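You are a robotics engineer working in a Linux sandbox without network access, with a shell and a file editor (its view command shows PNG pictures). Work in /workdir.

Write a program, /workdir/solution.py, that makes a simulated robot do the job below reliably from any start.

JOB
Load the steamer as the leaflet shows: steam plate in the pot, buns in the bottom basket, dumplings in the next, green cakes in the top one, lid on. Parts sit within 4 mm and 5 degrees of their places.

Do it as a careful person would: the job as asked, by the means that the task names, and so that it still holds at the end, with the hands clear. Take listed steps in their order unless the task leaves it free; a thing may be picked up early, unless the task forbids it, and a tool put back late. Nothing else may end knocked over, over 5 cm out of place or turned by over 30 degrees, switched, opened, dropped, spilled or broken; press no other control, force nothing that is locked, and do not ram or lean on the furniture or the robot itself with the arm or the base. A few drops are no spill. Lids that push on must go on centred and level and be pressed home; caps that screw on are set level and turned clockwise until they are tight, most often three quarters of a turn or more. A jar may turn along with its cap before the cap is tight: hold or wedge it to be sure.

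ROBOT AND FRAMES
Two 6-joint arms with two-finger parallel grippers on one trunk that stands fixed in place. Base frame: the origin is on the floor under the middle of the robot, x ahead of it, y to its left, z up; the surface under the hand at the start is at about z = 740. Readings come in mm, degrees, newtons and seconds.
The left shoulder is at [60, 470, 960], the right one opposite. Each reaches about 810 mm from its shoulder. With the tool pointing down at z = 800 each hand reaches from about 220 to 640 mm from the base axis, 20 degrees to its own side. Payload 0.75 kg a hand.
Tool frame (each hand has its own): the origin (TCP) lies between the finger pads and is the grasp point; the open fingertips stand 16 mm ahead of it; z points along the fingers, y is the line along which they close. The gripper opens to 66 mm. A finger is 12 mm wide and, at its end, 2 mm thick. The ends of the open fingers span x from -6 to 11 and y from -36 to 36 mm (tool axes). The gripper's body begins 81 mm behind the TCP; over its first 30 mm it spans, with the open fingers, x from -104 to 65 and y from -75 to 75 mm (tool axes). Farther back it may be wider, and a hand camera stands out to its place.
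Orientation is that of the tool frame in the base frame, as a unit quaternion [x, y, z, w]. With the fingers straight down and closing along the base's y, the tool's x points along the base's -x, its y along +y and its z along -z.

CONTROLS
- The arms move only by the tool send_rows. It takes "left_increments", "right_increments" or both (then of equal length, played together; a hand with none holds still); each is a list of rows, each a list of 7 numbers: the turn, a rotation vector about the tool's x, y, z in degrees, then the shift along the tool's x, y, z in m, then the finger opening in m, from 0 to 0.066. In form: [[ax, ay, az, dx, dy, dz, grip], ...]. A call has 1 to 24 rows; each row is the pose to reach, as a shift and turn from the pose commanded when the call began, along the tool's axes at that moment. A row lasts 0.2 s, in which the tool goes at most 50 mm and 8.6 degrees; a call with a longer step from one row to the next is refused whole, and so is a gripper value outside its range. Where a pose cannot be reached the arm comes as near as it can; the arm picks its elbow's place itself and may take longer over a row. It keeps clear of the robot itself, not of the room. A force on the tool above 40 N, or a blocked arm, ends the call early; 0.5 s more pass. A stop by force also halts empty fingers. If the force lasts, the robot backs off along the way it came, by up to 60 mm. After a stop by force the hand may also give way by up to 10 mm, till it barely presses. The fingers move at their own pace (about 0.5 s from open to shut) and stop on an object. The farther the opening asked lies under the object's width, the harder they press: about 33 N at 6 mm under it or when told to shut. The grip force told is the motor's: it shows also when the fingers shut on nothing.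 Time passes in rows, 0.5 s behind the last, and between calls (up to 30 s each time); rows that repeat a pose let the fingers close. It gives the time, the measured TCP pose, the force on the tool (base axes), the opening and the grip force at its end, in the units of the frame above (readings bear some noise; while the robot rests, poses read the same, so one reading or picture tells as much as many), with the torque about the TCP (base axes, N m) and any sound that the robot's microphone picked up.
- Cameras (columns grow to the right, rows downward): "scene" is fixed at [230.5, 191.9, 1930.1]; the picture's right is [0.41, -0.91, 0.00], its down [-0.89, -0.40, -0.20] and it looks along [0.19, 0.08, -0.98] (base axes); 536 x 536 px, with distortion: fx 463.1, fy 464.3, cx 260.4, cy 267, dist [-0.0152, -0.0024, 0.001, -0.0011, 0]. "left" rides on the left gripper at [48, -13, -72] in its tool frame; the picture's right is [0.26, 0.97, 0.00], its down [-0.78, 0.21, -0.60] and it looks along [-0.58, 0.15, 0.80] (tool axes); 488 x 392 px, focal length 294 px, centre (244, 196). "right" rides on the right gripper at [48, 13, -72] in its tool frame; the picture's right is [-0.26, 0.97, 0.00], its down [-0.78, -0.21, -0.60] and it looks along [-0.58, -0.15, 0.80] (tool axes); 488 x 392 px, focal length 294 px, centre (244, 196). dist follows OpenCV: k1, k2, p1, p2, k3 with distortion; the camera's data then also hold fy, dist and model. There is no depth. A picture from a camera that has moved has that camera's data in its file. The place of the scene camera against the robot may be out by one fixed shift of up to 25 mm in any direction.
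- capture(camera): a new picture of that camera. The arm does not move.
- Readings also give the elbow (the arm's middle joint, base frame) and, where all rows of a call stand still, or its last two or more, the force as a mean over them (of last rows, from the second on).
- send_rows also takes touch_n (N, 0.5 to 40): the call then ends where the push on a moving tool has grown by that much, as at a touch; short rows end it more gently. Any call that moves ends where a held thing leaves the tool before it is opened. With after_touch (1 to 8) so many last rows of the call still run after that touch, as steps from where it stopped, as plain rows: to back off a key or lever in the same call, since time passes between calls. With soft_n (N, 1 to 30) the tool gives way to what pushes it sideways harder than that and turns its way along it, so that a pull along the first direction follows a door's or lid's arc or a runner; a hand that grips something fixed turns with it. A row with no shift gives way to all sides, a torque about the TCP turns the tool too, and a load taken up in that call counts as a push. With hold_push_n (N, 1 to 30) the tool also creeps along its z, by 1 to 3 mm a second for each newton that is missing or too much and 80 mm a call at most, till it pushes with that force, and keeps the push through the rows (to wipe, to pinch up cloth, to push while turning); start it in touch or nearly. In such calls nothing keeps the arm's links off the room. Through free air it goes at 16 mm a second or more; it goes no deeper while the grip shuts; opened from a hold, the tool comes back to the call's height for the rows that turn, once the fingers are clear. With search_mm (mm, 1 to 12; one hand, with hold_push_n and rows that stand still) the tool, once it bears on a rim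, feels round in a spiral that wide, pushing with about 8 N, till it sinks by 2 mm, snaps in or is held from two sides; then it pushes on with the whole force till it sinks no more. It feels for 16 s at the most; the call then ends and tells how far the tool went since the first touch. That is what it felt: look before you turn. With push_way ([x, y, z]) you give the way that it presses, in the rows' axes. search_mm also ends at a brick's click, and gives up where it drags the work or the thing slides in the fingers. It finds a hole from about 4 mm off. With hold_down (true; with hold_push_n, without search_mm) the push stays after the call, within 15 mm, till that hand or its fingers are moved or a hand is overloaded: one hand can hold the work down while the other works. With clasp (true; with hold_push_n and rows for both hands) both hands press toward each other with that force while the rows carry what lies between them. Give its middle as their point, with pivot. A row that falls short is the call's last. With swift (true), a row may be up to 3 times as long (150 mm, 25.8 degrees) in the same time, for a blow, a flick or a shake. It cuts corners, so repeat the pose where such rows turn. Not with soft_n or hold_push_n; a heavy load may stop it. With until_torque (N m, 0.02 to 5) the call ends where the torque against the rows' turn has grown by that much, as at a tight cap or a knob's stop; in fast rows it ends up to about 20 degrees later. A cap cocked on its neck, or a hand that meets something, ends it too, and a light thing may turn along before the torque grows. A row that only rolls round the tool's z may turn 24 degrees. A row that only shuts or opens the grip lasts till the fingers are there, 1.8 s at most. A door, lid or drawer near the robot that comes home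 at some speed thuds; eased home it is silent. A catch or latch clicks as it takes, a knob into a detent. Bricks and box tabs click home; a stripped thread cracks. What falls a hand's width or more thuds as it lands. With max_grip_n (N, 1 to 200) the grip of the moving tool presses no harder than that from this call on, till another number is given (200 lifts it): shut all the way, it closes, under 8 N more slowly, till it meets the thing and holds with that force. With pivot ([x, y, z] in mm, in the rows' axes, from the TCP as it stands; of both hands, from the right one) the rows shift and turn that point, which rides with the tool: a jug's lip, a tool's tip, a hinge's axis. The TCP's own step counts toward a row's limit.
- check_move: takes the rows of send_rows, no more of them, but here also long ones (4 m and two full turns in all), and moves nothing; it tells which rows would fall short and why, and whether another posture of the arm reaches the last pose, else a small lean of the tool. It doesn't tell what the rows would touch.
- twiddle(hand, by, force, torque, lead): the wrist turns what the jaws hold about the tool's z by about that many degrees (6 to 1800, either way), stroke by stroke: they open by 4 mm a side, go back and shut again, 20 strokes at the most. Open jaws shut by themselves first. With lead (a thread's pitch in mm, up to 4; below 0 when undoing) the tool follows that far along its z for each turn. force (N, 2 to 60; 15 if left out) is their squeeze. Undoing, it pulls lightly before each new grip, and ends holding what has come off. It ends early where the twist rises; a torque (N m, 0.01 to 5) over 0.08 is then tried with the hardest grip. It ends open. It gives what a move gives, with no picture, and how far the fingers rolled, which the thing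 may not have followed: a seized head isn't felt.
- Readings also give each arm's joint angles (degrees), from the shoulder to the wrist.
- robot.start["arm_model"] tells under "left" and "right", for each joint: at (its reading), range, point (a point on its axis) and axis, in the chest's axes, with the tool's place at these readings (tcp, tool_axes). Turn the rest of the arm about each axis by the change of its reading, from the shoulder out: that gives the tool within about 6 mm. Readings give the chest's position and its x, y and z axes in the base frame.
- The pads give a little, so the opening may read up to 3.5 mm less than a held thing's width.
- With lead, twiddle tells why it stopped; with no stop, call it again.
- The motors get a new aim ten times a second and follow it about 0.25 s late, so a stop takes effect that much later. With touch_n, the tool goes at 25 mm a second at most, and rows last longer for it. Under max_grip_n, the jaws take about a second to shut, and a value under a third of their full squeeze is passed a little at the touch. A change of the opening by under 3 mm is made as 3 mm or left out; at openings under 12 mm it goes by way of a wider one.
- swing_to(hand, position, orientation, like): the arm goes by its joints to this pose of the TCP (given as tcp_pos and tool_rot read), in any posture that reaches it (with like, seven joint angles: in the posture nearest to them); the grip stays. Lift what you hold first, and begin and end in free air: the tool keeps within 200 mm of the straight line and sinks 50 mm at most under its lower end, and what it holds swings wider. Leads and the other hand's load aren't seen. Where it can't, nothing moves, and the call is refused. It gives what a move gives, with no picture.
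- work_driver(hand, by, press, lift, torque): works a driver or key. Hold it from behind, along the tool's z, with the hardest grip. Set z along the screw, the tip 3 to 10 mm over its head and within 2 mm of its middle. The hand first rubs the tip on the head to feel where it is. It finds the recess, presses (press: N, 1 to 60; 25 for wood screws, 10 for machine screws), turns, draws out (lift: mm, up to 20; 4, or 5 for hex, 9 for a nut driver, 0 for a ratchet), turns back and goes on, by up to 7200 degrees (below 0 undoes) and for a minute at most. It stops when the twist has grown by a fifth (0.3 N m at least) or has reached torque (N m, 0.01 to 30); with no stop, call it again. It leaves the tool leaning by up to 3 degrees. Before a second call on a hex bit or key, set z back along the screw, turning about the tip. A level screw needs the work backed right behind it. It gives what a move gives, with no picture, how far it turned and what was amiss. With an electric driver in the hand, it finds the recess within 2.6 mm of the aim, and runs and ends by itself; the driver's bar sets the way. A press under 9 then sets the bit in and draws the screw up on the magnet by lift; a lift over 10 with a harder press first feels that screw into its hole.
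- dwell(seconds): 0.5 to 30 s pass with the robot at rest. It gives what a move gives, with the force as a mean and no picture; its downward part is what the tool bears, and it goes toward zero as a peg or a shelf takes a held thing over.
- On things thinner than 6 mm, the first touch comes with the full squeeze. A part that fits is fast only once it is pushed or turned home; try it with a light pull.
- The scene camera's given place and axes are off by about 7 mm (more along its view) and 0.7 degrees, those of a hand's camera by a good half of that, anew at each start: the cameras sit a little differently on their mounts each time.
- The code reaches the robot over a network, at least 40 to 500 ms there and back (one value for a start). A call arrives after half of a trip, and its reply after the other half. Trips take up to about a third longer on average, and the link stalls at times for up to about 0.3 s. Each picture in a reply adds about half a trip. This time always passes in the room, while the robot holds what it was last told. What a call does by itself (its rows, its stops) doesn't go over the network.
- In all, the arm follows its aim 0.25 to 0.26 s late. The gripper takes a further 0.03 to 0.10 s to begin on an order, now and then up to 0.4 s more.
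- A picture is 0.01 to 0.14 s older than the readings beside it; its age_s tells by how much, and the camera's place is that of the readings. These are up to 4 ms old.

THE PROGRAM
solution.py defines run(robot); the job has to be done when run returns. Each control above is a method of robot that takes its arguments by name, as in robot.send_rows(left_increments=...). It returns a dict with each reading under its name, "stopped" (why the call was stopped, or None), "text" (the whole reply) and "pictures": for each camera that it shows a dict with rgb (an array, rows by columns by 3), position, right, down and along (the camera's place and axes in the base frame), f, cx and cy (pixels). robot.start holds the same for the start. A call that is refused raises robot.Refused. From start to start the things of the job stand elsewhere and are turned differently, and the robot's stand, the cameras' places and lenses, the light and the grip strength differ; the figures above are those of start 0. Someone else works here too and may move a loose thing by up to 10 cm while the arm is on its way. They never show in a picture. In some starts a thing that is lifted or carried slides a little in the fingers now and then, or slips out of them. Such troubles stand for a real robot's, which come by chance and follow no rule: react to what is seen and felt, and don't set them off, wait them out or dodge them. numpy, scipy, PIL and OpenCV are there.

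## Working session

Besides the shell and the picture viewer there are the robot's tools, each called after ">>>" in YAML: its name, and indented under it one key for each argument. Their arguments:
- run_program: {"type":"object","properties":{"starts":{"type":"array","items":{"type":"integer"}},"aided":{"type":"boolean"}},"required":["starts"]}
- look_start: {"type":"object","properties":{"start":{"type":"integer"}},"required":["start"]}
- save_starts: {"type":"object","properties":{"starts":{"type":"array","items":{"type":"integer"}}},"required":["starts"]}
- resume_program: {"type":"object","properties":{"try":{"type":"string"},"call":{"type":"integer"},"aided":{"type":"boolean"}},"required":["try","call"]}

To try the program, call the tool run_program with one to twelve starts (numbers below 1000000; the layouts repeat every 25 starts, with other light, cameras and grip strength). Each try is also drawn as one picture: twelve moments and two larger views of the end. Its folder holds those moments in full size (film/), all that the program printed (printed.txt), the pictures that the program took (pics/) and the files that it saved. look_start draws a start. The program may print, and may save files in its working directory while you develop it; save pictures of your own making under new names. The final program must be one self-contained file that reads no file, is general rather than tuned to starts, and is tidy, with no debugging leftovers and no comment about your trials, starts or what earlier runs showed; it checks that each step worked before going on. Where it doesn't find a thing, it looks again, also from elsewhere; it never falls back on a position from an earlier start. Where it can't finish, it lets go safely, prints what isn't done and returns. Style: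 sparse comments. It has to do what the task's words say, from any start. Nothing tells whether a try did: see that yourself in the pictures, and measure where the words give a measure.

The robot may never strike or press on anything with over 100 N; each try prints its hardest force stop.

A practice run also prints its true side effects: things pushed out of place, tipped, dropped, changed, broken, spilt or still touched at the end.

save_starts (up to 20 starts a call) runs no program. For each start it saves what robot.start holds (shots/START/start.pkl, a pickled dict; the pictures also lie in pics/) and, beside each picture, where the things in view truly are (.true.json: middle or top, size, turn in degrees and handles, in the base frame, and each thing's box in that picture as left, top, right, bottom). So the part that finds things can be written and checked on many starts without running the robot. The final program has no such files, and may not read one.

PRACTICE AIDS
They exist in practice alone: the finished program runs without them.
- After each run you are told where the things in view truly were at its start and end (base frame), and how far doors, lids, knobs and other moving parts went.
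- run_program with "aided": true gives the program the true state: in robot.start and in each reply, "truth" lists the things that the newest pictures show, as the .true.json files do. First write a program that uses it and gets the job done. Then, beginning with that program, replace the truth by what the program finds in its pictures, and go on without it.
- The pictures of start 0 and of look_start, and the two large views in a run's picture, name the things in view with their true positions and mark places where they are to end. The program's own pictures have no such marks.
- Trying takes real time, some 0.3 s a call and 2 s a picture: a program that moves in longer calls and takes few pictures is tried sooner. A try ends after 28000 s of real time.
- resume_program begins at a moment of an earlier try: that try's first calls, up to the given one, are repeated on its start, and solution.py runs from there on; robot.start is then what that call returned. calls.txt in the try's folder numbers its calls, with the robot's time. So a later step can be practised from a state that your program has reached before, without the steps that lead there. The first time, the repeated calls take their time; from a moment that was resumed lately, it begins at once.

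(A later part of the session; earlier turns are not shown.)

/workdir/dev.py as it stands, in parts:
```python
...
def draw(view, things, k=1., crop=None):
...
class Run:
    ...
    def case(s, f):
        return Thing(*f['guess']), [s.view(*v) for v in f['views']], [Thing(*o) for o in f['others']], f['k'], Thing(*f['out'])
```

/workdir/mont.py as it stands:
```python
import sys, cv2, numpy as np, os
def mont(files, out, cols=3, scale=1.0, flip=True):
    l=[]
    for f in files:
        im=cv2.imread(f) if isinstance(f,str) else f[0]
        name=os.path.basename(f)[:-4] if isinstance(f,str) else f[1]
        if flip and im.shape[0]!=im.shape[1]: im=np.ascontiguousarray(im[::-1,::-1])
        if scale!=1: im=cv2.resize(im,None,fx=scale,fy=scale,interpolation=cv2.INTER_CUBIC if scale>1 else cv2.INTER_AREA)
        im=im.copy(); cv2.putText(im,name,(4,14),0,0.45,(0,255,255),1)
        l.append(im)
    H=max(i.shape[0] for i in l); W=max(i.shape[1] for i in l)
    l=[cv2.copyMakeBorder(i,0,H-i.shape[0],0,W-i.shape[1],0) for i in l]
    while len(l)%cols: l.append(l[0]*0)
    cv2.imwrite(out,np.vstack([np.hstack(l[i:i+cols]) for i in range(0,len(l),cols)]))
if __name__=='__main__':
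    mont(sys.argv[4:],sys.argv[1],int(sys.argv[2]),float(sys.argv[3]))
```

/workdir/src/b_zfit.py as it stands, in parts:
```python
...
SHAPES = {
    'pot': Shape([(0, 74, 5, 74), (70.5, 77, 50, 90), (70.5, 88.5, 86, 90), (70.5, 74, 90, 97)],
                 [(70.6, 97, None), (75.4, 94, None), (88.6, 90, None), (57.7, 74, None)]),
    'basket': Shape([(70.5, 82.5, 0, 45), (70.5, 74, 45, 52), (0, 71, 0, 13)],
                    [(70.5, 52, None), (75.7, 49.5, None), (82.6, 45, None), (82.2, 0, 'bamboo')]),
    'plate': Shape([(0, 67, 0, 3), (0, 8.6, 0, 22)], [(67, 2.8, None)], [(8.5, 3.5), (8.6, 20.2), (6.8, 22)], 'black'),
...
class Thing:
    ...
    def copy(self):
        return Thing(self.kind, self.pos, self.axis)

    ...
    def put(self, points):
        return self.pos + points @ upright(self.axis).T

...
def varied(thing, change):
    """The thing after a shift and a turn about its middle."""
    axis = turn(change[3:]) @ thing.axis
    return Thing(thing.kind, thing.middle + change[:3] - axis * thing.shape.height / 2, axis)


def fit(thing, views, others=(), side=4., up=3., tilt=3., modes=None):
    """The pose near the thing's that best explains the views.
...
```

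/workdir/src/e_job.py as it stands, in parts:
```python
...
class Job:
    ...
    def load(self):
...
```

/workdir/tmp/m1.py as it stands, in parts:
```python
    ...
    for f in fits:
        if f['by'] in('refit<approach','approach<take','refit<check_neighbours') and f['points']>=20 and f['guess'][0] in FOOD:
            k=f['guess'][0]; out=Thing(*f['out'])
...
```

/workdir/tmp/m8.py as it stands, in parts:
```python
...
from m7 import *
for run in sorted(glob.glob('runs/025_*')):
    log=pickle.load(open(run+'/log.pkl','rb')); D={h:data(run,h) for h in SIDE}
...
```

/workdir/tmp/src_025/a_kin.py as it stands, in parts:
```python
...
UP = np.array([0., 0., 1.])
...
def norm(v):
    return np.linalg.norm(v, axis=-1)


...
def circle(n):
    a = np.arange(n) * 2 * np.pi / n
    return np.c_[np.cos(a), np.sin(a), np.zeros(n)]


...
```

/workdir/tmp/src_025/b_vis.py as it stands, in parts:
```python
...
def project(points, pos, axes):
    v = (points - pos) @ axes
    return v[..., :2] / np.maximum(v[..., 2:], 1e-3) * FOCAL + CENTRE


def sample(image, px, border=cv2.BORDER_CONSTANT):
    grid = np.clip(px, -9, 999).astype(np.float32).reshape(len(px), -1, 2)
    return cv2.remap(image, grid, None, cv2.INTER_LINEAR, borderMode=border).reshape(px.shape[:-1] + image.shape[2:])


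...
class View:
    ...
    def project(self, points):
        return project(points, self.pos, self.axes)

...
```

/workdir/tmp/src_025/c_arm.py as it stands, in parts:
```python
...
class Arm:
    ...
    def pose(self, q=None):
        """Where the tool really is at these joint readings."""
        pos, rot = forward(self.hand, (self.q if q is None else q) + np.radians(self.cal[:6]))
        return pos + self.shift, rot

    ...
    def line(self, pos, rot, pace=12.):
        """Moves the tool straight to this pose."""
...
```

```bash
cd /workdir; for s in 96 78; do echo == $s; grep 'SEATED\|TRANSFER left \(basket\|lid\)\|FORCED\|failed\|SEARCH\|STOCK' runs/026_start$s/notes.txt | awk '/TRANSFER|FORCED|failed|SEARCH|STOCK/ || $NF<4' | cut -c1-130; cat runs/026_start$s/printed.txt; done
```

```text
== 96
145 SEATED plate [-0.1  1.1 -0. ] pot [-0.1  1.1] 0.33 0.00 0
145 TRANSFER left basket [513.9 403.3 739.5] [508.6 198.1 829.7] 0.00
170 SEATED basket [ 0.5 -0.8  0.5] pot [ 0.5 -0.8] 0.27 0.50 0
281 TRANSFER left basket [319.  393.9 740.7] [509.  197.8 874.7] 0.00
312 SEATED basket [1.2 0.4 0.3] pot [1.2 0.4] 0.26 0.50 0
530 TRANSFER left basket [461.1 698.  739.5] [509.6 197.8 919.8] 0.00
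558 SEATED basket [ 2.5 -1.   0.3] pot [ 2.9 -0.7] 0.19 0.50 0
558 FORCED MISS
558 TRANSFER left basket [512.1 197.  920.1] [509.6 197.9 919.8] 0.00
588 SEATED basket [-0.9  0.9  0.1] pot [-0.4  1.1] 0.16 4.00 1
588 FORCED MISS
588 TRANSFER left basket [508.7 198.7 919.8] [270. 168. 748.] 0.00
612 FORCED RESEAT
616 FORCED RESEAT
616 TRANSFER left basket [507.7 199.2 874.9] [508.8 197.7 874.7] 0.00
646 SEATED basket [-1.8  0.4  0.5] pot [-1.8  0.4] 0.25 4.50 0
646 TRANSFER left basket [507.2 198.2 875.2] [509.  197.8 874.7] 0.00
674 SEATED basket [ 5.1 -0.   1. ] pot [ 5.1 -0. ] 1.28 3.50 1
674 TRANSFER left basket [514.  197.7 875.7] [508.9 197.7 874.7] 0.00
708 SEATED basket [-1.9  1.9  0.2] pot [-1.9  1.9] 0.12 2.50 2
946 TRANSFER left basket [270. 168. 748.] [510.  199.2 920. ] 0.00
973 SEATED basket [-1.2  1.5 -0.1] pot [-0.2  3.3] 0.21 0.50 2
1231 TRANSFER left lid [507.9  -7.2 739.1] [509.1 199.6 965. ] 0.00
1258 SEATED lid [-0.7 -0.  -0.5] pot [-1.   2.3] 0.27 0.00 0
1258 FORCED MISS
1258 TRANSFER left lid [508.4 199.7 964.5] [509.1 199.7 965. ] 0.00
1287 SEATED lid [ 0.9 -0.1 -0.6] pot [0.6 2.2] 0.27 0.00 1
1287 FORCED MISS
1287 TRANSFER left lid [510.  199.5 964.4] [318.  60. 748.] 0.00
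1311 TRANSFER left lid [318.  60. 748.] [509.2 200.  964.9] 0.00
1338 SEATED lid [-0.   0.7 -0.5] pot [-0.3  3.6] 0.27 0.00 2
the steamer is loaded
calls 1339 real 3773 cpu 614
== 78
182 SEATED plate [-0.6  0.9  0. ] pot [-0.6  0.9] 0.58 0.00 0
182 TRANSFER left basket [647.6 380.4 742.3] [573.6 170.9 832.6] 0.00
211 SEATED basket [-0.9 -0.4  0.4] pot [-0.9 -0.4] 0.36 1.00 0
351 TRANSFER left basket [416.4 346.3 740.5] [573.4 171.1 878.1] 0.00
381 SEATED basket [ 0.1  0.2 -0.1] pot [0.1 0.2] 0.24 0.00 0
591 TRANSFER left basket [458.9 608.4 740. ] [573.  170.8 922.9] 0.00
623 SEATED basket [-0.1 -0.1  0.5] pot [-0.1 -0.1] 0.30 0.50 0
623 FORCED MISS
623 TRANSFER left basket [572.7 170.6 923.4] [572.8 170.8 922.8] 0.00
652 SEATED basket [1.  1.8 0.8] pot [1.  1.8] 0.29 0.50 1
652 FORCED MISS
652 TRANSFER left basket [573.7 172.9 923.6] [390.  24. 748.] 0.00
676 FORCED RESEAT
680 FORCED RESEAT
680 TRANSFER left basket [572.8 171.4 878. ] [573.6 170.9 878. ] 0.00
708 SEATED basket [-0.4 -0.3 -0.1] pot [-0.4 -0.3] 0.48 1.50 0
719 TRANSFER left basket [390.  24. 748.] [573.2 170.8 922.9] 0.00
749 SEATED basket [0.6 1.2 0.5] pot [0.6 1.2] 0.27 0.50 2
1000 TRANSFER left lid [426. -36. 748.] [572.5 171.5 968.4] 0.00
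1033 SEATED lid [ 1.3  0.1 -0.2] pot [1.6 0.4] 0.65 0.00 0
1033 FORCED MISS
1033 TRANSFER left lid [574.4 171.3 968.2] [573.1 171.2 968.4] 0.00
1063 SEATED lid [ 0.7 -0.7 -0.7] pot [ 0.9 -0.3] 0.56 0.00 1
1063 FORCED MISS
1063 TRANSFER left lid [573.3 170.8 967.7] [390.  24. 748.] 0.00
1087 TRANSFER left lid [390.  24. 748.] [572.5 171.3 968.4] 0.00
1117 SEATED lid [ 1.3 -0.5 -0.2] pot [ 1.4 -0.4] 0.61 0.00 2
the steamer is loaded
calls 1118 real 3167 cpu 387
```

```bash
cd /workdir; grep -v '   follow\|   route' runs/026_start96/notes.txt | awk '$1>=530 && $1<=740' | grep -v refit | cut -c1-150
```

```text
530   wall [-0.1  0.7  0. ]
530   handle 149.00 [ 0.3 -0.3]
530 SEATED basket [1.4 0.6 0.1] pot [1.4 0.6] 0.14 1.50 4
530   plan left basket grasp 7 yaw 340.00 cost 1.68 1.77
530 TRANSFER left basket [461.1 698.  739.5] [509.6 197.8 919.8] 0.00
530   plan left basket grasp 7 yaw 340.00 cost 1.68 1.77
533   plan left basket grasp 7 yaw 340.00 cost 1.67 1.77
540 grasped basket 10.60 [ 1.1  0.  -0.2]
542   load [-2.1  1.4  2.4] axis [0.4 1.1 0. ] match 0.72 132 10.60
542   put 0.83
544   wall [-0.1  0.1  0. ]
545   load [ 1.6 -0.5 -1.1] axis [-0.3 -1.5  0. ] match 0.66 141 10.60
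547   load [ 2.2 -0.5 -2.4] axis [-0.3 -1.8  0. ] match 0.68 138 10.60
549   down [-0.3  0.6  2.5] 0.33
557   pot [508.3 198.7 739.7] [0.  0.2 0. ] 0.81 100 [[-14.0, 163.0, 393.0], [-148.0, 70.0, 393.0], [-135.0, -89.0, 398.0]]
558   wall [0.2 0.  0. ]
558   handle 149.50 [ 0.3 -0.3]
558 SEATED basket [ 2.5 -1.   0.3] pot [ 2.9 -0.7] 0.19 0.50 0
558 FORCED MISS
558   plan left basket grasp 7 yaw 310.00 cost 1.67 1.76
558 TRANSFER left basket [512.1 197.  920.1] [509.6 197.9 919.8] 0.00
558   plan left basket grasp 7 yaw 310.00 cost 1.67 1.76
560   plan left basket grasp 6 yaw 350.00 cost 1.67 1.77
566 grasped basket 10.10 [1.  1.2 4. ]
568   load [ 0.4  0.1 -2.6] axis [9.6 0.1 0.8] match 0.55 69 10.10
568   put 1.33
570   wall [-0.2 -0.4  0. ]
571   load [ 4.8  1.2 -0.6] axis [0.9 1.2 0. ] match 0.78 55 10.10
573   load [ 4.8  1.4 -1.3] axis [0.1 1.2 0. ] match 0.76 55 10.10
579   down [-0.1  0.1 -1. ] 0.04
587   pot [508.2 198.6 739.6] [-0.1 -0.1 -0. ] 0.77 100 [[-14.0, 163.0, 392.0], [-148.0, 70.0, 392.0], [-134.0, -91.0, 396.0]]
588   wall [-0.   0.4  0. ]
588   handle 149.50 [ 0.3 -0.3]
588 SEATED basket [-0.9  0.9  0.1] pot [-0.4  1.1] 0.16 4.00 1
588 FORCED MISS
588   relay basket 0.00 0.00 7.25 left [270. 168. 748.] []
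588 TRANSFER left basket [508.7 198.7 919.8] [270. 168. 748.] 0.00
588   plan left basket grasp 6 yaw 350.00 cost 1.68 1.68
590   plan left basket grasp 6 yaw 350.00 cost 1.67 1.68
596 grasped basket 9.90 [-0.6 -0.5 -3.2]
598   load [ 2.   0.7 -3.2] axis [0.8 2.3 0.1] match 0.79 59 9.90
598   put 0.01
600   load [ 2.5 -0.  -2.3] axis [-0.4  2.5  0.1] match 0.83 58 9.90
602   load [2.4 1.  1.5] axis [ 0.6 -0.3  0. ] match 0.82 58 9.90
603   down [ 2.6 -0.2 -2.9] 3.22
605   lies dumpling [-0.2  0.6 -0.9] 0.94 0
605   lies dumpling [-1.1  1.5 -0.4] 1.16 0
605   lies dumpling [ 0.5 -0.2 -1.3] 1.92 0
605   lies dumpling [ 0.9 -1.2 -1.5] 2.73 0
605   lies dumpling [-0.7  0.4 -1. ] 1.00 0
611   pot [508.1 198.5 739.6] [-0.1 -0.1 -0. ] 0.82 96 [[-15.0, 164.0, 373.0], [-148.0, 69.0, 367.0], [-135.0, -91.0, 372.0]]
612   wall [ 0.1 -0.2  0. ]
612   handle 149.50 [ 0.3 -0.3]
612 SEATED basket [-1.1  1.4  0.3] pot [-1.1  1.4] 0.09 0.50 4
612 FORCED RESEAT
616   basket [-0.1  0.1  0.1] 0.83 433
616 SEATED basket [-1.1  1.4  0.3] pot [-1.1  1.4] 0.09 0.50 4
616 FORCED RESEAT
616   plan left basket grasp 9 yaw 350.00 cost 10.11 11.67
616 TRANSFER left basket [507.7 199.2 874.9] [508.8 197.7 874.7] 0.00
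616   plan left basket grasp 9 yaw 350.00 cost 10.11 11.67
618   plan left basket grasp 9 yaw 350.00 cost 10.41 12.12
624 grasped basket 10.80 [ 1.4 -0.1  0.8]
626   load [ 5.2 -0.  -5.5] axis [-1.6 -2.1  0.3] match 0.57 133 10.80
626   put 4.13
628   wall [-0.2 -0.3  0. ]
629   load [-0.9  1.3  3.4] axis [0.1 2.1 0. ] match 0.62 132 10.80
631   load [-1.7  1.3  3.4] axis [ 0.5  2.1 -0. ] match 0.70 128 10.80
637   down [-0.4 -0.2 -0.3] 0.10
645   pot [508.3 198.5 739.7] [0.1 0.  0. ] 0.82 98 [[-14.0, 164.0, 374.0], [-147.0, 72.0, 371.0], [-136.0, -91.0, 375.0]]
646   wall [-0.3 -0.6  0. ]
646   handle 149.50 [ 0.3 -0.3]
646 SEATED basket [-1.8  0.4  0.5] pot [-1.8  0.4] 0.25 4.50 0
646   plan left basket grasp 7 yaw 270.00 cost 8.08 11.09
646 TRANSFER left basket [507.2 198.2 875.2] [509.  197.8 874.7] 0.00
646   plan left basket grasp 7 yaw 270.00 cost 8.08 11.09
649   plan left basket grasp 9 yaw 340.00 cost 8.75 11.18
655 grasped basket 10.40 [-0.9  0.1 -2.4]
657   load [ 8.4 -0.3 -4.4] axis [-1.5 -1.4  0.2] match 0.69 107 10.40
657   put 2.15
659   wall [0.  0.3 0. ]
660   load [ 8.9 -0.4 -5.2] axis [-1.7 -1.7  0.2] match 0.75 106 10.40
662   load [ 9.  -0.5 -6.2] axis [-2.8 -2.3  0.4] match 0.73 106 10.40
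665   down [ 1.5 -0.4  2.7] 0.37
673   pot [508.2 198.4 739.7] [-0.  -0.1  0. ] 0.77 96 [[-15.0, 163.0, 372.0], [-146.0, 70.0, 371.0], [-136.0, -92.0, 376.0]]
674   wall [0.1 0.3 0. ]
674   handle 149.50 [ 0.3 -0.3]
674 SEATED basket [ 5.1 -0.   1. ] pot [ 5.1 -0. ] 1.28 3.50 1
674   plan left basket grasp 8 yaw 310.00 cost 4.41 7.42
674 TRANSFER left basket [514.  197.7 875.7] [508.9 197.7 874.7] 0.00
674   plan left basket grasp 8 yaw 310.00 cost 4.41 7.42
682 examined [480.9 221.3 908.1] 4.70 0.60 175
682   plan left basket grasp 7 yaw 270.00 cost 8.03 8.71
688 grasped basket 10.80 [ 0.2 -0.9 -1.7]
690   load [ 2.4 -0.7  4.5] axis [2.  1.7 0.1] match 0.66 118 10.80
690   put 0.44
692   wall [-0.1 -0.1  0. ]
693   load [ 3.3 -0.5  2.3] axis [1.8 0.5 0. ] match 0.65 118 10.80
695   load [2.5 0.6 1. ] axis [ 2.5 -1.4  0. ] match 0.67 119 10.80
699   down [-0.3  0.2 -0.3] 0.02
707   pot [508.3 198.5 739.7] [0.  0.1 0. ] 0.78 96 [[-14.0, 164.0, 374.0], [-147.0, 70.0, 369.0], [-134.0, -91.0, 372.0]]
708   wall [-0.2 -0.1  0. ]
708   handle 149.50 [ 0.3 -0.3]
708 SEATED basket [-1.9  1.9  0.2] pot [-1.9  1.9] 0.12 2.50 2
712   basket [-0.1  0.2 -0.1] 0.86 432
718 examined [477.9 172.4 902.8] 1.44 0.64 200
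724 examined [470.  221.4 902.6] 0.66 0.63 200
730 examined [555.3 201.8 901.9] 0.80 0.62 203
736 examined [516.9 242.9 901.8] 0.64 0.62 190
736   lies dumpling [ 2.   0.6 -0.8] 1.08 0
736   lies dumpling [ 1.7  3.5 -1. ] 1.44 0
736   lies dumpling [ 0.2  1.  -1.3] 0.66 0
736   lies dumpling [ 3.5 -1.8 -1.6] 0.80 0
736   lies dumpling [ 0.2  1.2 -2. ] 0.64 0
736   lean 0.00 0.00 [17.  19.5 17.2 17.3 18.5 18.9 18.1 19.5 18.3 20.5]
736   plan left dumpling grasp 4 yaw 0.00 cost 30.84 47.69
736   relay dumpling 0.00 0.00 52.15 left [510. 372. 740.] []
736 TRANSFER left dumpling [555.2 202.  886.6] [551.8 203.9 888.3] 0.00
736   plan left dumpling grasp 4 yaw 0.00 cost 30.84 47.69
738   plan left dumpling grasp 3 yaw 10.00 cost 32.68 51.19
```

```bash
cd /workdir; cat dev.py; grep -n 'GRIPS\|def grasps' -A0 src/d_room.py; sed -n '/^GRIPS/,/^def around/p' src/d_room.py
```

```text
"""Offline helpers: load the sources and recorded runs."""
import glob, pickle, json, sys, os, time
import numpy as np, cv2
np.set_printoptions(precision=2, suppress=True, linewidth=200)
from mont import mont
SRC = sorted(glob.glob('/workdir/src/[a-y]_*.py'))
for _f in SRC: exec(compile(open(_f).read(), _f, 'exec'))
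def loadlog(run):
    log = pickle.load(open(f'{run}/log.pkl', 'rb'))
    files = [f for f in sorted(glob.glob(f'{run}/pics/*.png'), key=lambda f: int(os.path.basename(f).split('_')[0])) if not os.path.basename(f).startswith('000')]
    caps = [e for e in log if e[0] == 'capture']
    for e, f in zip(caps, files):
        assert e[1]['camera'] in f
        e[2]['pictures'][e[1]['camera']]['file'] = f
    return log
def withrgb(p):
    return dict(p, rgb=np.ascontiguousarray(cv2.imread(p['file'])[..., ::-1]))
class Fake:
    def __init__(s, log): s.start = log[0][2]
def survey(run):
    log = loadlog(run); out = {}
    for h in ('left', 'right'):
        a = Arm(Fake(log), h)
        out[h] = a, [View(a, withrgb(e[2]['pictures'][h])) for e in log if e[0] == 'capture' and e[1]['camera'] == h]
    truth = {(t['name'], tuple(t['centre'])): t for e in log for t in e[2].get('truth') or []}
    return out, list(truth.values())
def draw(view, things, k=1., crop=None):
    im = cv2.resize(view.rgb[..., ::-1], None, fx=k, fy=k, interpolation=cv2.INTER_CUBIC).copy()
    for t in things:
        if unit(t.middle - view.pos) @ view.axes[:, 2] < .3: continue
        for pts, col, own in curves(t, view):
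            px = view.project(pts); ok = sample(view.free, px) > .9
            if ok.any(): ok[ok] = ~hidden(pts[ok], view.pos, [o for o in things if o is not t] + [t] * own)
            for p in (px[ok] + .5) * k - .5: cv2.circle(im, tuple((p * 16).astype(int)), 14, (255, 0, 255) if col else (0, 255, 255), -1, cv2.LINE_AA, 4)
    if crop is not None:
        c = ((view.project(crop[0][None])[0] + .5) * k).astype(int); r = crop[1]
        im = cv2.getRectSubPix(im, (2 * r, 2 * r), tuple(map(float, c)))
    return np.ascontiguousarray(im[::-1, ::-1])
KIND = lambda n: [k for k in ('pot', 'plate', 'basket', 'lid', 'bun', 'dumpling', 'cake', 'board') if k in n][0]
class End(BaseException): pass
class Replay:
    class Refused(Exception): pass
    def __init__(s, run, stop=None):
        s.log = loadlog(run); s.start = s.log[0][2]; s.i = 1; s.stop = stop or len(s.log)
    def __getattr__(s, name):
        def call(**k):
            if s.i >= s.stop or s.log[s.i][0] != name: raise End('%d %s' % (s.i, name))
            r = dict(s.log[s.i][2]); s.i += 1
            if 'refused' in r: raise s.Refused(r['refused'])
            if r.get('pictures'): r['pictures'] = {h: withrgb(p) for h, p in r['pictures'].items()}
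            return r
        return call
def replay(run, stop=None, fn='load'):
    r = Replay(run, stop); job = Job(r)
    try: getattr(job, fn)()
    except End as e: print('end', e)
    except Trouble as e: print('trouble', e)
    return job
def spy_fits(run, stop=None):
    """Replays a run; returns job and list of (call index, guess, views, others, kwargs, result)."""
    global fit
    r = Replay(run, stop); job = Job(r); fits = []; real = fit
    def spy(thing, views, others=(), **k):
        out = real(thing, views, others, **k); fits.append((r.i, thing.copy(), list(views), [o.copy() for o in others], k, out)); return out
    fit = spy
    try: job.load()
    except (End, Trouble) as e: print('end', e)
    fit = real
    return job, fits
class Run:
    def __init__(s, run):
        s.name = run; s.log = loadlog(run); d = pickle.load(open(run + '/fits.pkl', 'rb')); s.fits = d['fits']; s.arms = {}
        for h, (cal, shift, grey) in d['arms'].items():
            a = s.arms[h] = Arm(Fake(s.log), h); a.cal, a.shift, a.grey = cal, shift, grey
        s.first = next(i for i, e in enumerate(s.log) if e[0] == 'capture' and e[1]['camera'] == 'right')
    def view(s, index, hand=None, width=None):
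        hand = s.log[index][1]['camera']; a = s.arms[hand]
        a.width = width or next(e[2][hand + '_gripper_width'] for e in s.log[index::-1] if hand + '_gripper_width' in e[2])
        v = View(a, withrgb(s.log[index][2]['pictures'][hand])); v.index = index; return v
    def case(s, f):
        return Thing(*f['guess']), [s.view(*v) for v in f['views']], [Thing(*o) for o in f['others']], f['k'], Thing(*f['out'])
166:GRIPS = {'plate': (0, 13.5, 17, 25), 'lid': (0, 35, 25, 30), 'basket': (76.5, 29, 12, 40),
--
176:def grasps(thing):
--
178:    radius, height = GRIPS[thing.kind][:2]
GRIPS = {'plate': (0, 13.5, 17, 25), 'lid': (0, 35, 25, 30), 'basket': (76.5, 29, 12, 40),
         'bun': (0, 13, 49, 4), 'dumpling': (0, 16, 35, 4), 'cake': (0, 13, 38, 4)}
YAWS = np.arange(0, 360, 10.)
APPROACH, LIFT = 45., 50.


def tumbled(thing):
    return thing.kind in FOOD and thing.tilt > 40


def grasps(thing):
    """Tool poses in the thing's own frame, and a cost for each."""
    radius, height = GRIPS[thing.kind][:2]
    lean, side = np.arange(-12, 55, 6.), 0
    if radius:
        lean, side = np.array(list(itertools.product(np.arange(-18, 19, 6.), (1, -1)))).T
    cost = (lean / (8 if radius else 28)) ** 2
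    if tumbled(thing):
        lean = np.arange(-174, 181, 6.)
        lean = lean[abs(abs(lean) - thing.tilt) < 58]
        height, cost = min(height, thing.shape.height - height), 0 * lean
    rot = tool(0, lean)
    return np.outer(side, [0, radius, 0]) + UP * height - rot @ PINCH, rot, cost


def tipped(shape, pos, rot, tip):
    """These tool poses once the thing is tipped about the fingers' line, so that they stand steeper."""
    if not tip:
        return pos, rot
    lean = np.degrees(np.arctan2(-rot[:, 2, 0], -rot[:, 2, 2]))
    spin = turn(rot[..., 1] * np.where(lean > 6, tip, -tip)[:, None])
    return np.einsum('gij,gj->gi', spin, pos) - np.outer((spin[:, 2] @ shape.dome.T).min(1), UP), spin @ rot


def around(thing, pos, rot, yaws):
```

```bash
cd /workdir; cat > tmp/v1.py <<'EOF'
import sys; sys.path.insert(0,'/workdir')
from dev import *
R=Run('runs/026_start96'); ims=[]
for call in map(int,sys.argv[1:]):
    fs=[f for f in R.fits if f['by'].startswith(('check_load','<listcomp><check_load')) and abs(f['call']-call-1)<=1 ]
    fs=[f for f in fs if f['call']==fs[-1]['call']]
    g,(v,),_,k,o=R.case(fs[0]); p,rot=v.arm.pose(v.q)
    print(call,len(fs))
    for f in sorted(fs,key=lambda f:-f['match']):
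        t=Thing(*f['out']); print('   ',round(f['match'],2),f['points'],(t.middle-g.middle)@rot,57.3*(t.axis-g.axis)@rot)
    b=Thing(*max(fs,key=lambda f:f['match'])['out'])
    ims+= [draw(v,[g],1.6),draw(v,[b],1.6)]
cv2.imwrite('tmp/a.png',np.vstack([np.hstack(ims[i:i+2]) for i in range(0,len(ims),2)]))
EOF
python3 tmp/v1.py 662 547
```

```text
662 16
    0.73 106 [ 8.98 -0.48 -6.25] [-2.81 -2.3   0.44]
    0.68 116 [3.21 1.23 1.25] [-0.8   0.93  0.11]
    0.63 109 [ 7.96 -0.62 -3.54] [-2.32 -1.26  0.33]
    0.6 119 [3.64 0.35 3.44] [ 3.53 -1.51 -0.28]
    0.59 116 [4.15 0.3  2.83] [ 3.25 -1.5  -0.26]
    0.55 132 [-1.6   0.48 -3.37] [ 4.85 -0.19 -0.35]
    0.51 132 [-1.46  0.13 -3.08] [ 4.24 -0.01 -0.33]
    0.5 142 [-4.41 -0.09 -3.3 ] [ 7.88  0.54 -0.36]
    0.5 133 [-1.74  0.05 -3.52] [ 4.6  -0.15 -0.35]
    0.49 134 [-2.69  0.33  0.3 ] [ 4.55  0.95 -0.34]
    0.43 133 [-1.21  0.03 -3.33] [-7.33  0.79  1.34]
    0.43 133 [ 0.83 -0.36 -1.25] [-1.27 -1.85  0.19]
    0.41 142 [-2.68  0.64 -2.71] [-5.81 -1.88  1.01]
    0.41 142 [-3.36  0.17 -0.72] [-4.69  1.69  0.77]
    0.41 144 [-3.55 -0.25  1.3 ] [ 7.67 -0.07 -0.37]
    0.4 129 [ 1.34  0.17 -4.47] [-8.09 -0.19  1.53]
547 16
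    0.68 138 [ 2.18 -0.51 -2.44] [-0.33 -1.76  0.03]
    0.68 138 [ 2.21 -0.51 -2.44] [-0.44 -1.8   0.04]
    0.65 140 [ 1.55 -0.6  -1.14] [ 0.06 -1.16  0.02]
    0.65 132 [-2.11  0.89  2.54] [0.65 1.27 0.01]
    0.64 130 [-1.47  0.85  1.49] [0.38 1.02 0.01]
    0.63 141 [ 1.26 -0.44 -0.81] [ 0.   -1.41  0.02]
    0.62 140 [ 1.38 -0.63 -0.72] [-0.07 -1.14  0.01]
    0.62 142 [ 1.19 -0.19 -1.32] [ 0.11 -1.95  0.04]
    0.62 140 [ 1.27 -0.61 -0.41] [ 0.07 -0.95  0.01]
    0.62 130 [-1.27  0.77  1.2 ] [0.41 1.1  0.01]
    0.61 130 [-1.07  0.89  0.59] [-0.07  0.41  0.  ]
    0.61 131 [-0.97  0.85  0.64] [-0.05  0.59  0.  ]
    0.56 114 [ 7.41 -0.1   1.78] [-5.96 -0.    0.33]
    0.55 145 [ 0.2  -0.56 -4.29] [ 2.39 -2.33  0.1 ]
    0.51 144 [-4.38  0.57 -3.7 ] [ 5.32 -0.21  0.23]
    0.46 133 [ 2.12 -0.23 -3.88] [-3.68 -0.78  0.14]
```

View /workdir/tmp/a.png

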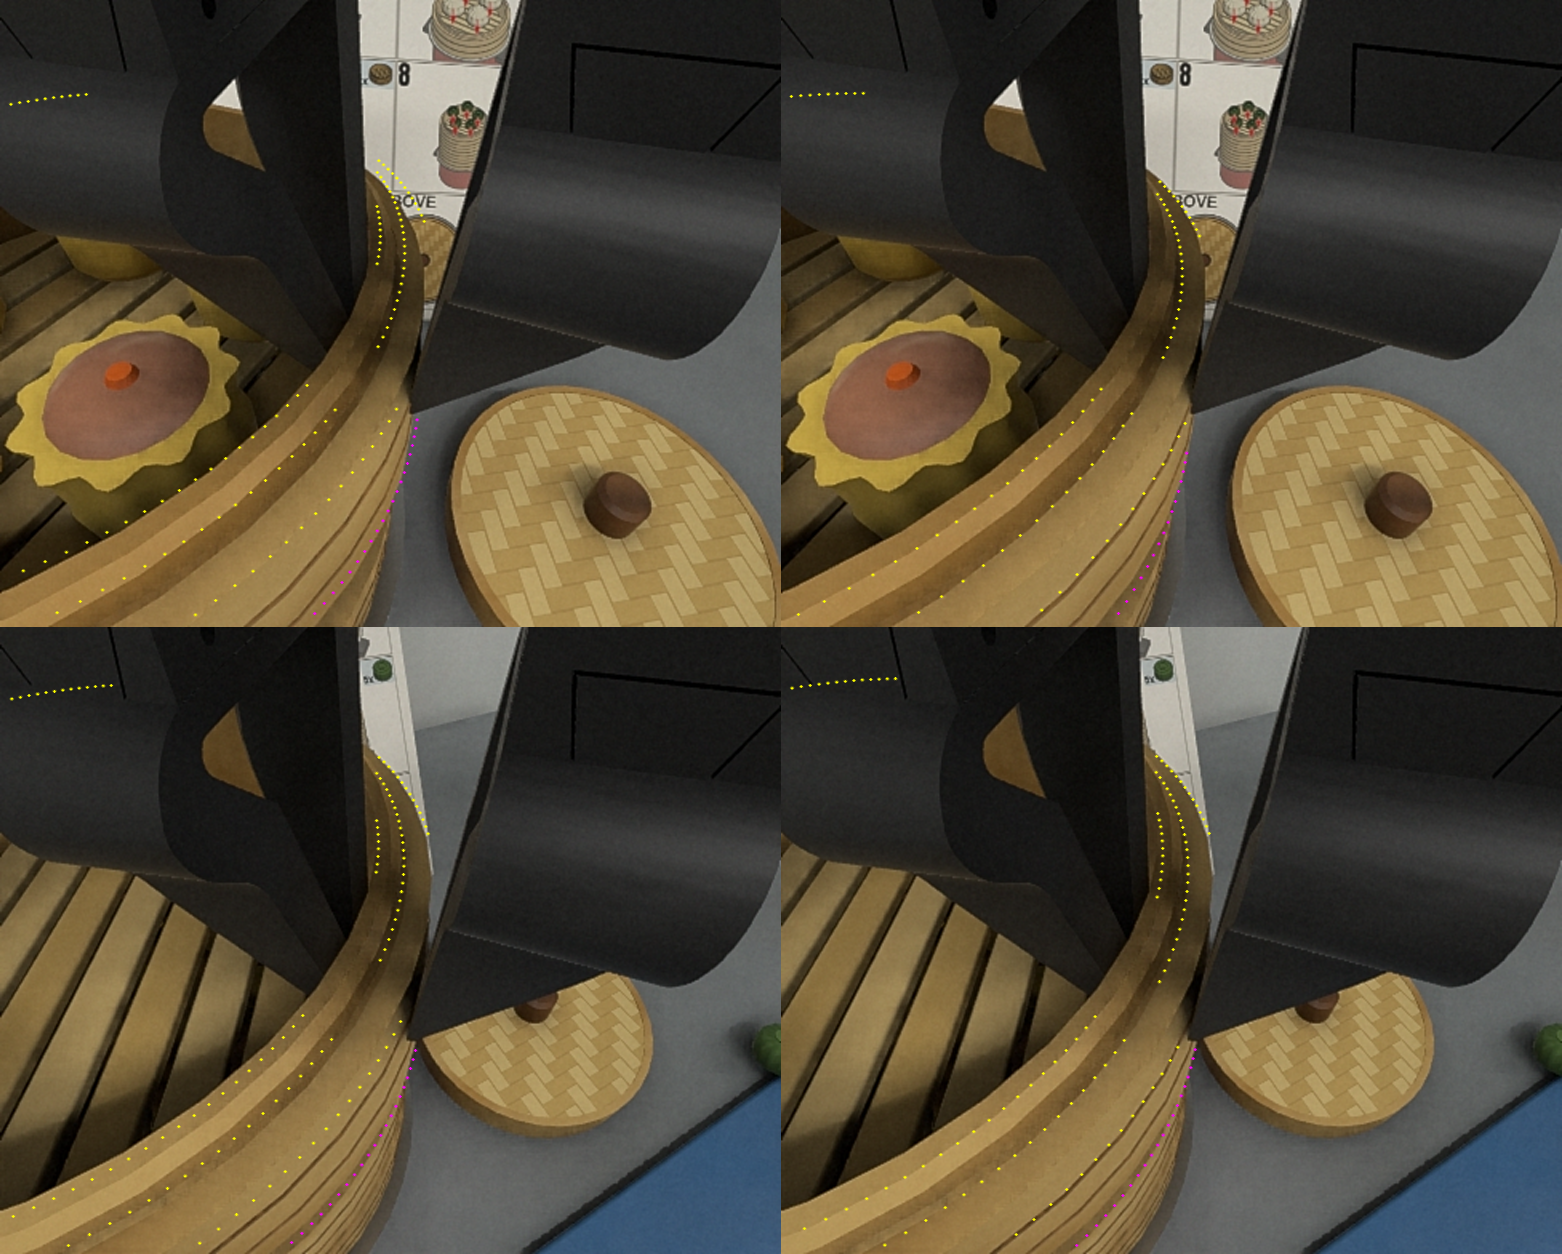

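```bash
cd /workdir; cat > tmp/prof.py <<'EOF'
import sys; sys.path.insert(0,'/workdir')
from dev import *
rs,zs=np.arange(66,87,.2),np.arange(38,56,.2)
acc=np.zeros((len(zs),len(rs))); cnt=acc.copy()
RR,ZZ=np.meshgrid(rs,zs); n=0
for run in sorted(glob.glob('runs/025_*'))[:10]:
    R=Run(run)
    for f in R.fits:
        if f['guess'][0]!='basket' or not f['by'].startswith('refit<approach') or f['match']<.72 or len(f['views'])<2: continue
        g,vs,o,k,t=R.case(f); n+=1
        for v in vs:
            g2=cv2.GaussianBlur(np.sqrt(v.image),(0,0),.5); gy,gx=np.gradient(g2,axis=(0,1)); G=np.sqrt((gx**2+gy**2).sum(-1)).astype(np.float32)
            for c in circle(90):
                p0=t.put((c*76+UP*50)[None]); d=norm(p0-v.pos)[0]
                if d>130 or sample(v.free,v.project(p0))[0]<.9: continue
                pts=t.put((RR[...,None]*c+ZZ[...,None]*UP).reshape(-1,3)); px=v.project(pts).reshape(*RR.shape,2)
                ok=sample(v.free,px)>.9; s=sample(G,px); acc+=ok*s**2/(s**2+.012**2); cnt+=ok
m=acc/np.maximum(cnt,1); print(n,cnt.max()); np.savez('tmp/prof.npz',m=m)
im=cv2.applyColorMap(np.uint8(255*(m-m.min())/(m.max()-m.min())),cv2.COLORMAP_JET)[::-1]; im=cv2.resize(im,None,fx=7,fy=7,interpolation=cv2.INTER_NEAREST)
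for r in range(66,87,2): x=int((r-66)/.2*7+3); cv2.line(im,(x,0),(x,12),(0,0,0)); cv2.putText(im,str(r),(x-8,26),0,.45,(255,255,255))
for z in range(38,56,2): y=int(im.shape[0]-(z-38)/.2*7-3); cv2.line(im,(0,y),(12,y),(0,0,0)); cv2.putText(im,str(z),(14,y+4),0,.45,(255,255,255))
cv2.imwrite('tmp/a.png',im)
mx=(m==maximum_filter(m,7))&(m>.4)
for i,j in zip(*np.nonzero(mx)): print(round(rs[j],1),round(zs[i],1),round(m[i,j],2))
EOF
time python3 tmp/prof.py
```

```text
39 515.0
69.8 38.0 0.79
73.4 38.0 0.65
83.2 39.6 0.95
67.6 41.2 0.82
77.2 41.4 0.87
82.4 45.6 0.96
85.2 45.8 0.5
85.0 46.6 0.5
66.8 47.0 0.74
86.8 47.0 0.45
84.8 47.8 0.5
78.6 48.0 0.82
78.4 49.2 0.82
66.2 49.8 0.74
67.0 49.8 0.74
75.8 49.8 0.99
84.8 50.4 0.5
73.8 52.2 0.77
67.8 52.4 0.73
70.6 52.4 0.99
78.2 53.6 0.82
67.8 55.6 0.71
77.4 55.8 0.84
real	0m8.502s
user	0m7.990s
sys	0m0.573s
```

View /workdir/tmp/a.png

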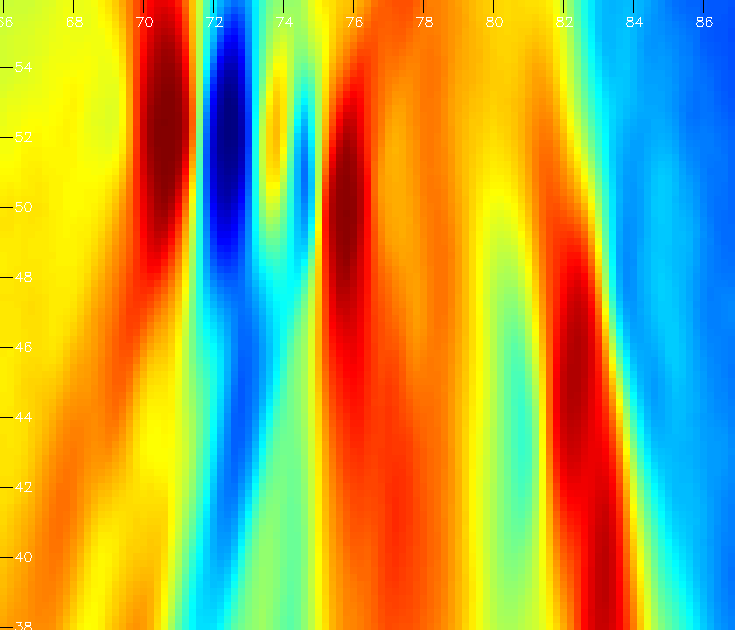

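```bash
cd /workdir; cat > tmp/lo5.py <<'EOF'
import sys; sys.path.insert(0,'/workdir')
from dev import *
from multiprocessing import Pool
rows=pickle.load(open('tmp/lo.pkl','rb'))
E0=list(SHAPES['basket'].edges)
VAR={'old':E0,'both':E0+[(73.8,52,None),(75.7,45,None)],'nofoot':E0[:3]+[(73.8,52,None),(75.7,45,None)]}
def one(run):
    R=Run(run); res=[]
    for r in rows:
        if r['run']!=run or r['kind']!='basket': continue
        fs=[f for f in R.fits if f['call']<=r['call'] and f['by'].startswith('check_load')][-2:]; out={}
        for f in fs:
            g,(v,),_,k,o=R.case(f); p,rot=v.arm.pose(v.q)
            for name in sys.argv[1:]:
                SHAPES['basket'].edges=VAR[name]; rng=np.random.default_rng(1); c=[]
                for i in range(14):
                    s=fit(varied(g,rng.normal(size=6)@k['modes']*(i>0)),[v],modes=k['modes']*(1 if i==0 else .6))
                    c.append((s.match,s.points,(s.pos-p)@rot,s.axis@rot,(s.middle-g.middle)@rot,57.3*(s.axis-g.axis)@rot))
                out.setdefault(name,[]).append(c)
        res.append((r,out))
    return res
if __name__=='__main__':
    cv2.setNumThreads(1)
    res=sum(Pool(2).map(one,sorted({r['run'] for r in rows})),[]); pickle.dump(res,open('tmp/lo5.pkl','wb'))
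EOF
time python3 tmp/lo5.py old both nofoot
cat > tmp/lo6.py <<'EOF'
import pickle,numpy as np
np.set_printoptions(precision=2,suppress=True,linewidth=200)
res=pickle.load(open('/workdir/tmp/lo5.pkl','rb'))
def soft(d,k): n=np.linalg.norm(d,axis=-1,keepdims=True); return d*np.maximum(1-k/(n+1e-9),.4)
rules={'first':lambda c:c[0],'match':lambda c:max(c,key=lambda s:s[0]),'worth':lambda c:max(c,key=lambda s:s[1]*(s[0]-.3)),'sum':lambda c:max(c,key=lambda s:s[1]*s[0])}
e=np.array([r['et'][:2] for r,_ in res]); e0=e-e.mean(0); print('rms e',np.sqrt((e0**2).sum(1).mean()),e.mean(0))
for name in res[0][1]:
    for rn,rule in rules.items():
        b=[[rule(c) for c in out[name]] for r,out in res]
        d=np.array([[(s[2]-r['L'][2][0])[:2] for s in bb] for bb,(r,_) in zip(b,res)])
        x=e-soft(d[:,1],2); x2=e-soft(d.mean(1),2); cons=np.linalg.norm(d[:,0]-d[:,1],axis=1)
        mid=np.array([bb[1][4] for bb in b]); ax=np.array([bb[1][5] for bb in b])
        print('%-7s%-6s'%(name,rn),'res',x.std(0),x.mean(0),'avg2',x2.std(0),'max %.1f'%np.abs(x-x.mean(0)).max(),'incons rms %.2f >2: %d'%(np.sqrt((cons**2).mean()),(cons>2).sum()),'match %.2f'%np.mean([bb[1][0] for bb in b]),'mid',mid.mean(0),mid.std(0),'ax',ax.mean(0)[:2],ax.std(0)[:2])
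EOF
python3 tmp/lo6.py
```

```text
rms e 1.7755633817274887 [0.24 0.19]
old    first  res [1.56 0.85] [0.24 0.19] avg2 [1.46 0.84] max 7.7 incons rms 1.39 >2: 15 match 0.72 mid [-1.1   0.26 -0.24] [2.9  0.51 1.91] ax [0.76 0.56] [1.52 0.88]
old    match  res [1.19 0.8 ] [0.12 0.23] avg2 [1.24 0.82] max 4.5 incons rms 1.68 >2: 11 match 0.74 mid [-0.99  0.29 -0.08] [3.36 0.58 2.12] ax [0.67 0.8 ] [1.28 0.79]
old    worth  res [1.19 0.82] [0.12 0.22] avg2 [1.22 0.83] max 4.5 incons rms 1.65 >2: 10 match 0.74 mid [-1.01  0.31  0.01] [3.34 0.56 2.18] ax [0.65 0.73] [1.22 0.85]
old    sum    res [1.32 0.84] [0.19 0.2 ] avg2 [1.22 0.84] max 6.5 incons rms 2.05 >2: 14 match 0.74 mid [-1.08  0.33  0.03] [3.3  0.55 2.19] ax [0.77 0.69] [1.45 0.87]
both   first  res [1.67 0.82] [0.21 0.12] avg2 [1.48 0.83] max 8.6 incons rms 1.60 >2: 11 match 0.63 mid [-1.1   0.38  0.01] [2.77 0.58 1.76] ax [0.5  0.47] [1.37 0.79]
both   match  res [1.19 0.87] [0.07 0.21] avg2 [1.12 0.85] max 5.3 incons rms 1.75 >2: 10 match 0.66 mid [-0.99  0.4   0.43] [3.38 0.65 1.9 ] ax [0.35 0.81] [0.86 0.72]
both   worth  res [1.21 0.86] [0.11 0.19] avg2 [1.13 0.85] max 5.2 incons rms 1.51 >2: 9 match 0.65 mid [-1.05  0.42  0.45] [3.33 0.63 1.9 ] ax [0.38 0.78] [0.93 0.71]
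both   sum    res [1.41 0.86] [0.19 0.18] avg2 [1.3  0.85] max 8.4 incons rms 1.48 >2: 11 match 0.65 mid [-1.13  0.43  0.54] [3.17 0.63 1.87] ax [0.42 0.74] [1.04 0.69]
nofoot first  res [1.66 0.85] [0.23 0.12] avg2 [1.52 0.87] max 8.6 incons rms 1.64 >2: 12 match 0.64 mid [-1.17  0.4   0.02] [2.78 0.51 1.66] ax [0.51 0.48] [1.31 0.78]
nofoot match  res [1.24 0.9 ] [0.08 0.22] avg2 [1.16 0.88] max 5.3 incons rms 1.80 >2: 14 match 0.67 mid [-1.01  0.4   0.51] [3.34 0.59 2.  ] ax [0.35 0.84] [1.05 0.8 ]
nofoot worth  res [1.2 0.9] [0.13 0.21] avg2 [1.11 0.88] max 5.2 incons rms 1.50 >2: 11 match 0.67 mid [-1.09  0.4   0.48] [3.35 0.59 1.95] ax [0.42 0.83] [0.94 0.78]
nofoot sum    res [1.41 0.9 ] [0.33 0.19] avg2 [1.31 0.89] max 8.2 incons rms 1.50 >2: 16 match 0.66 mid [-1.3   0.4   0.49] [3.05 0.57 1.86] ax [0.66 0.77] [1.25 0.74]
real	9m12.542s
user	17m36.916s
sys	0m2.246s
```

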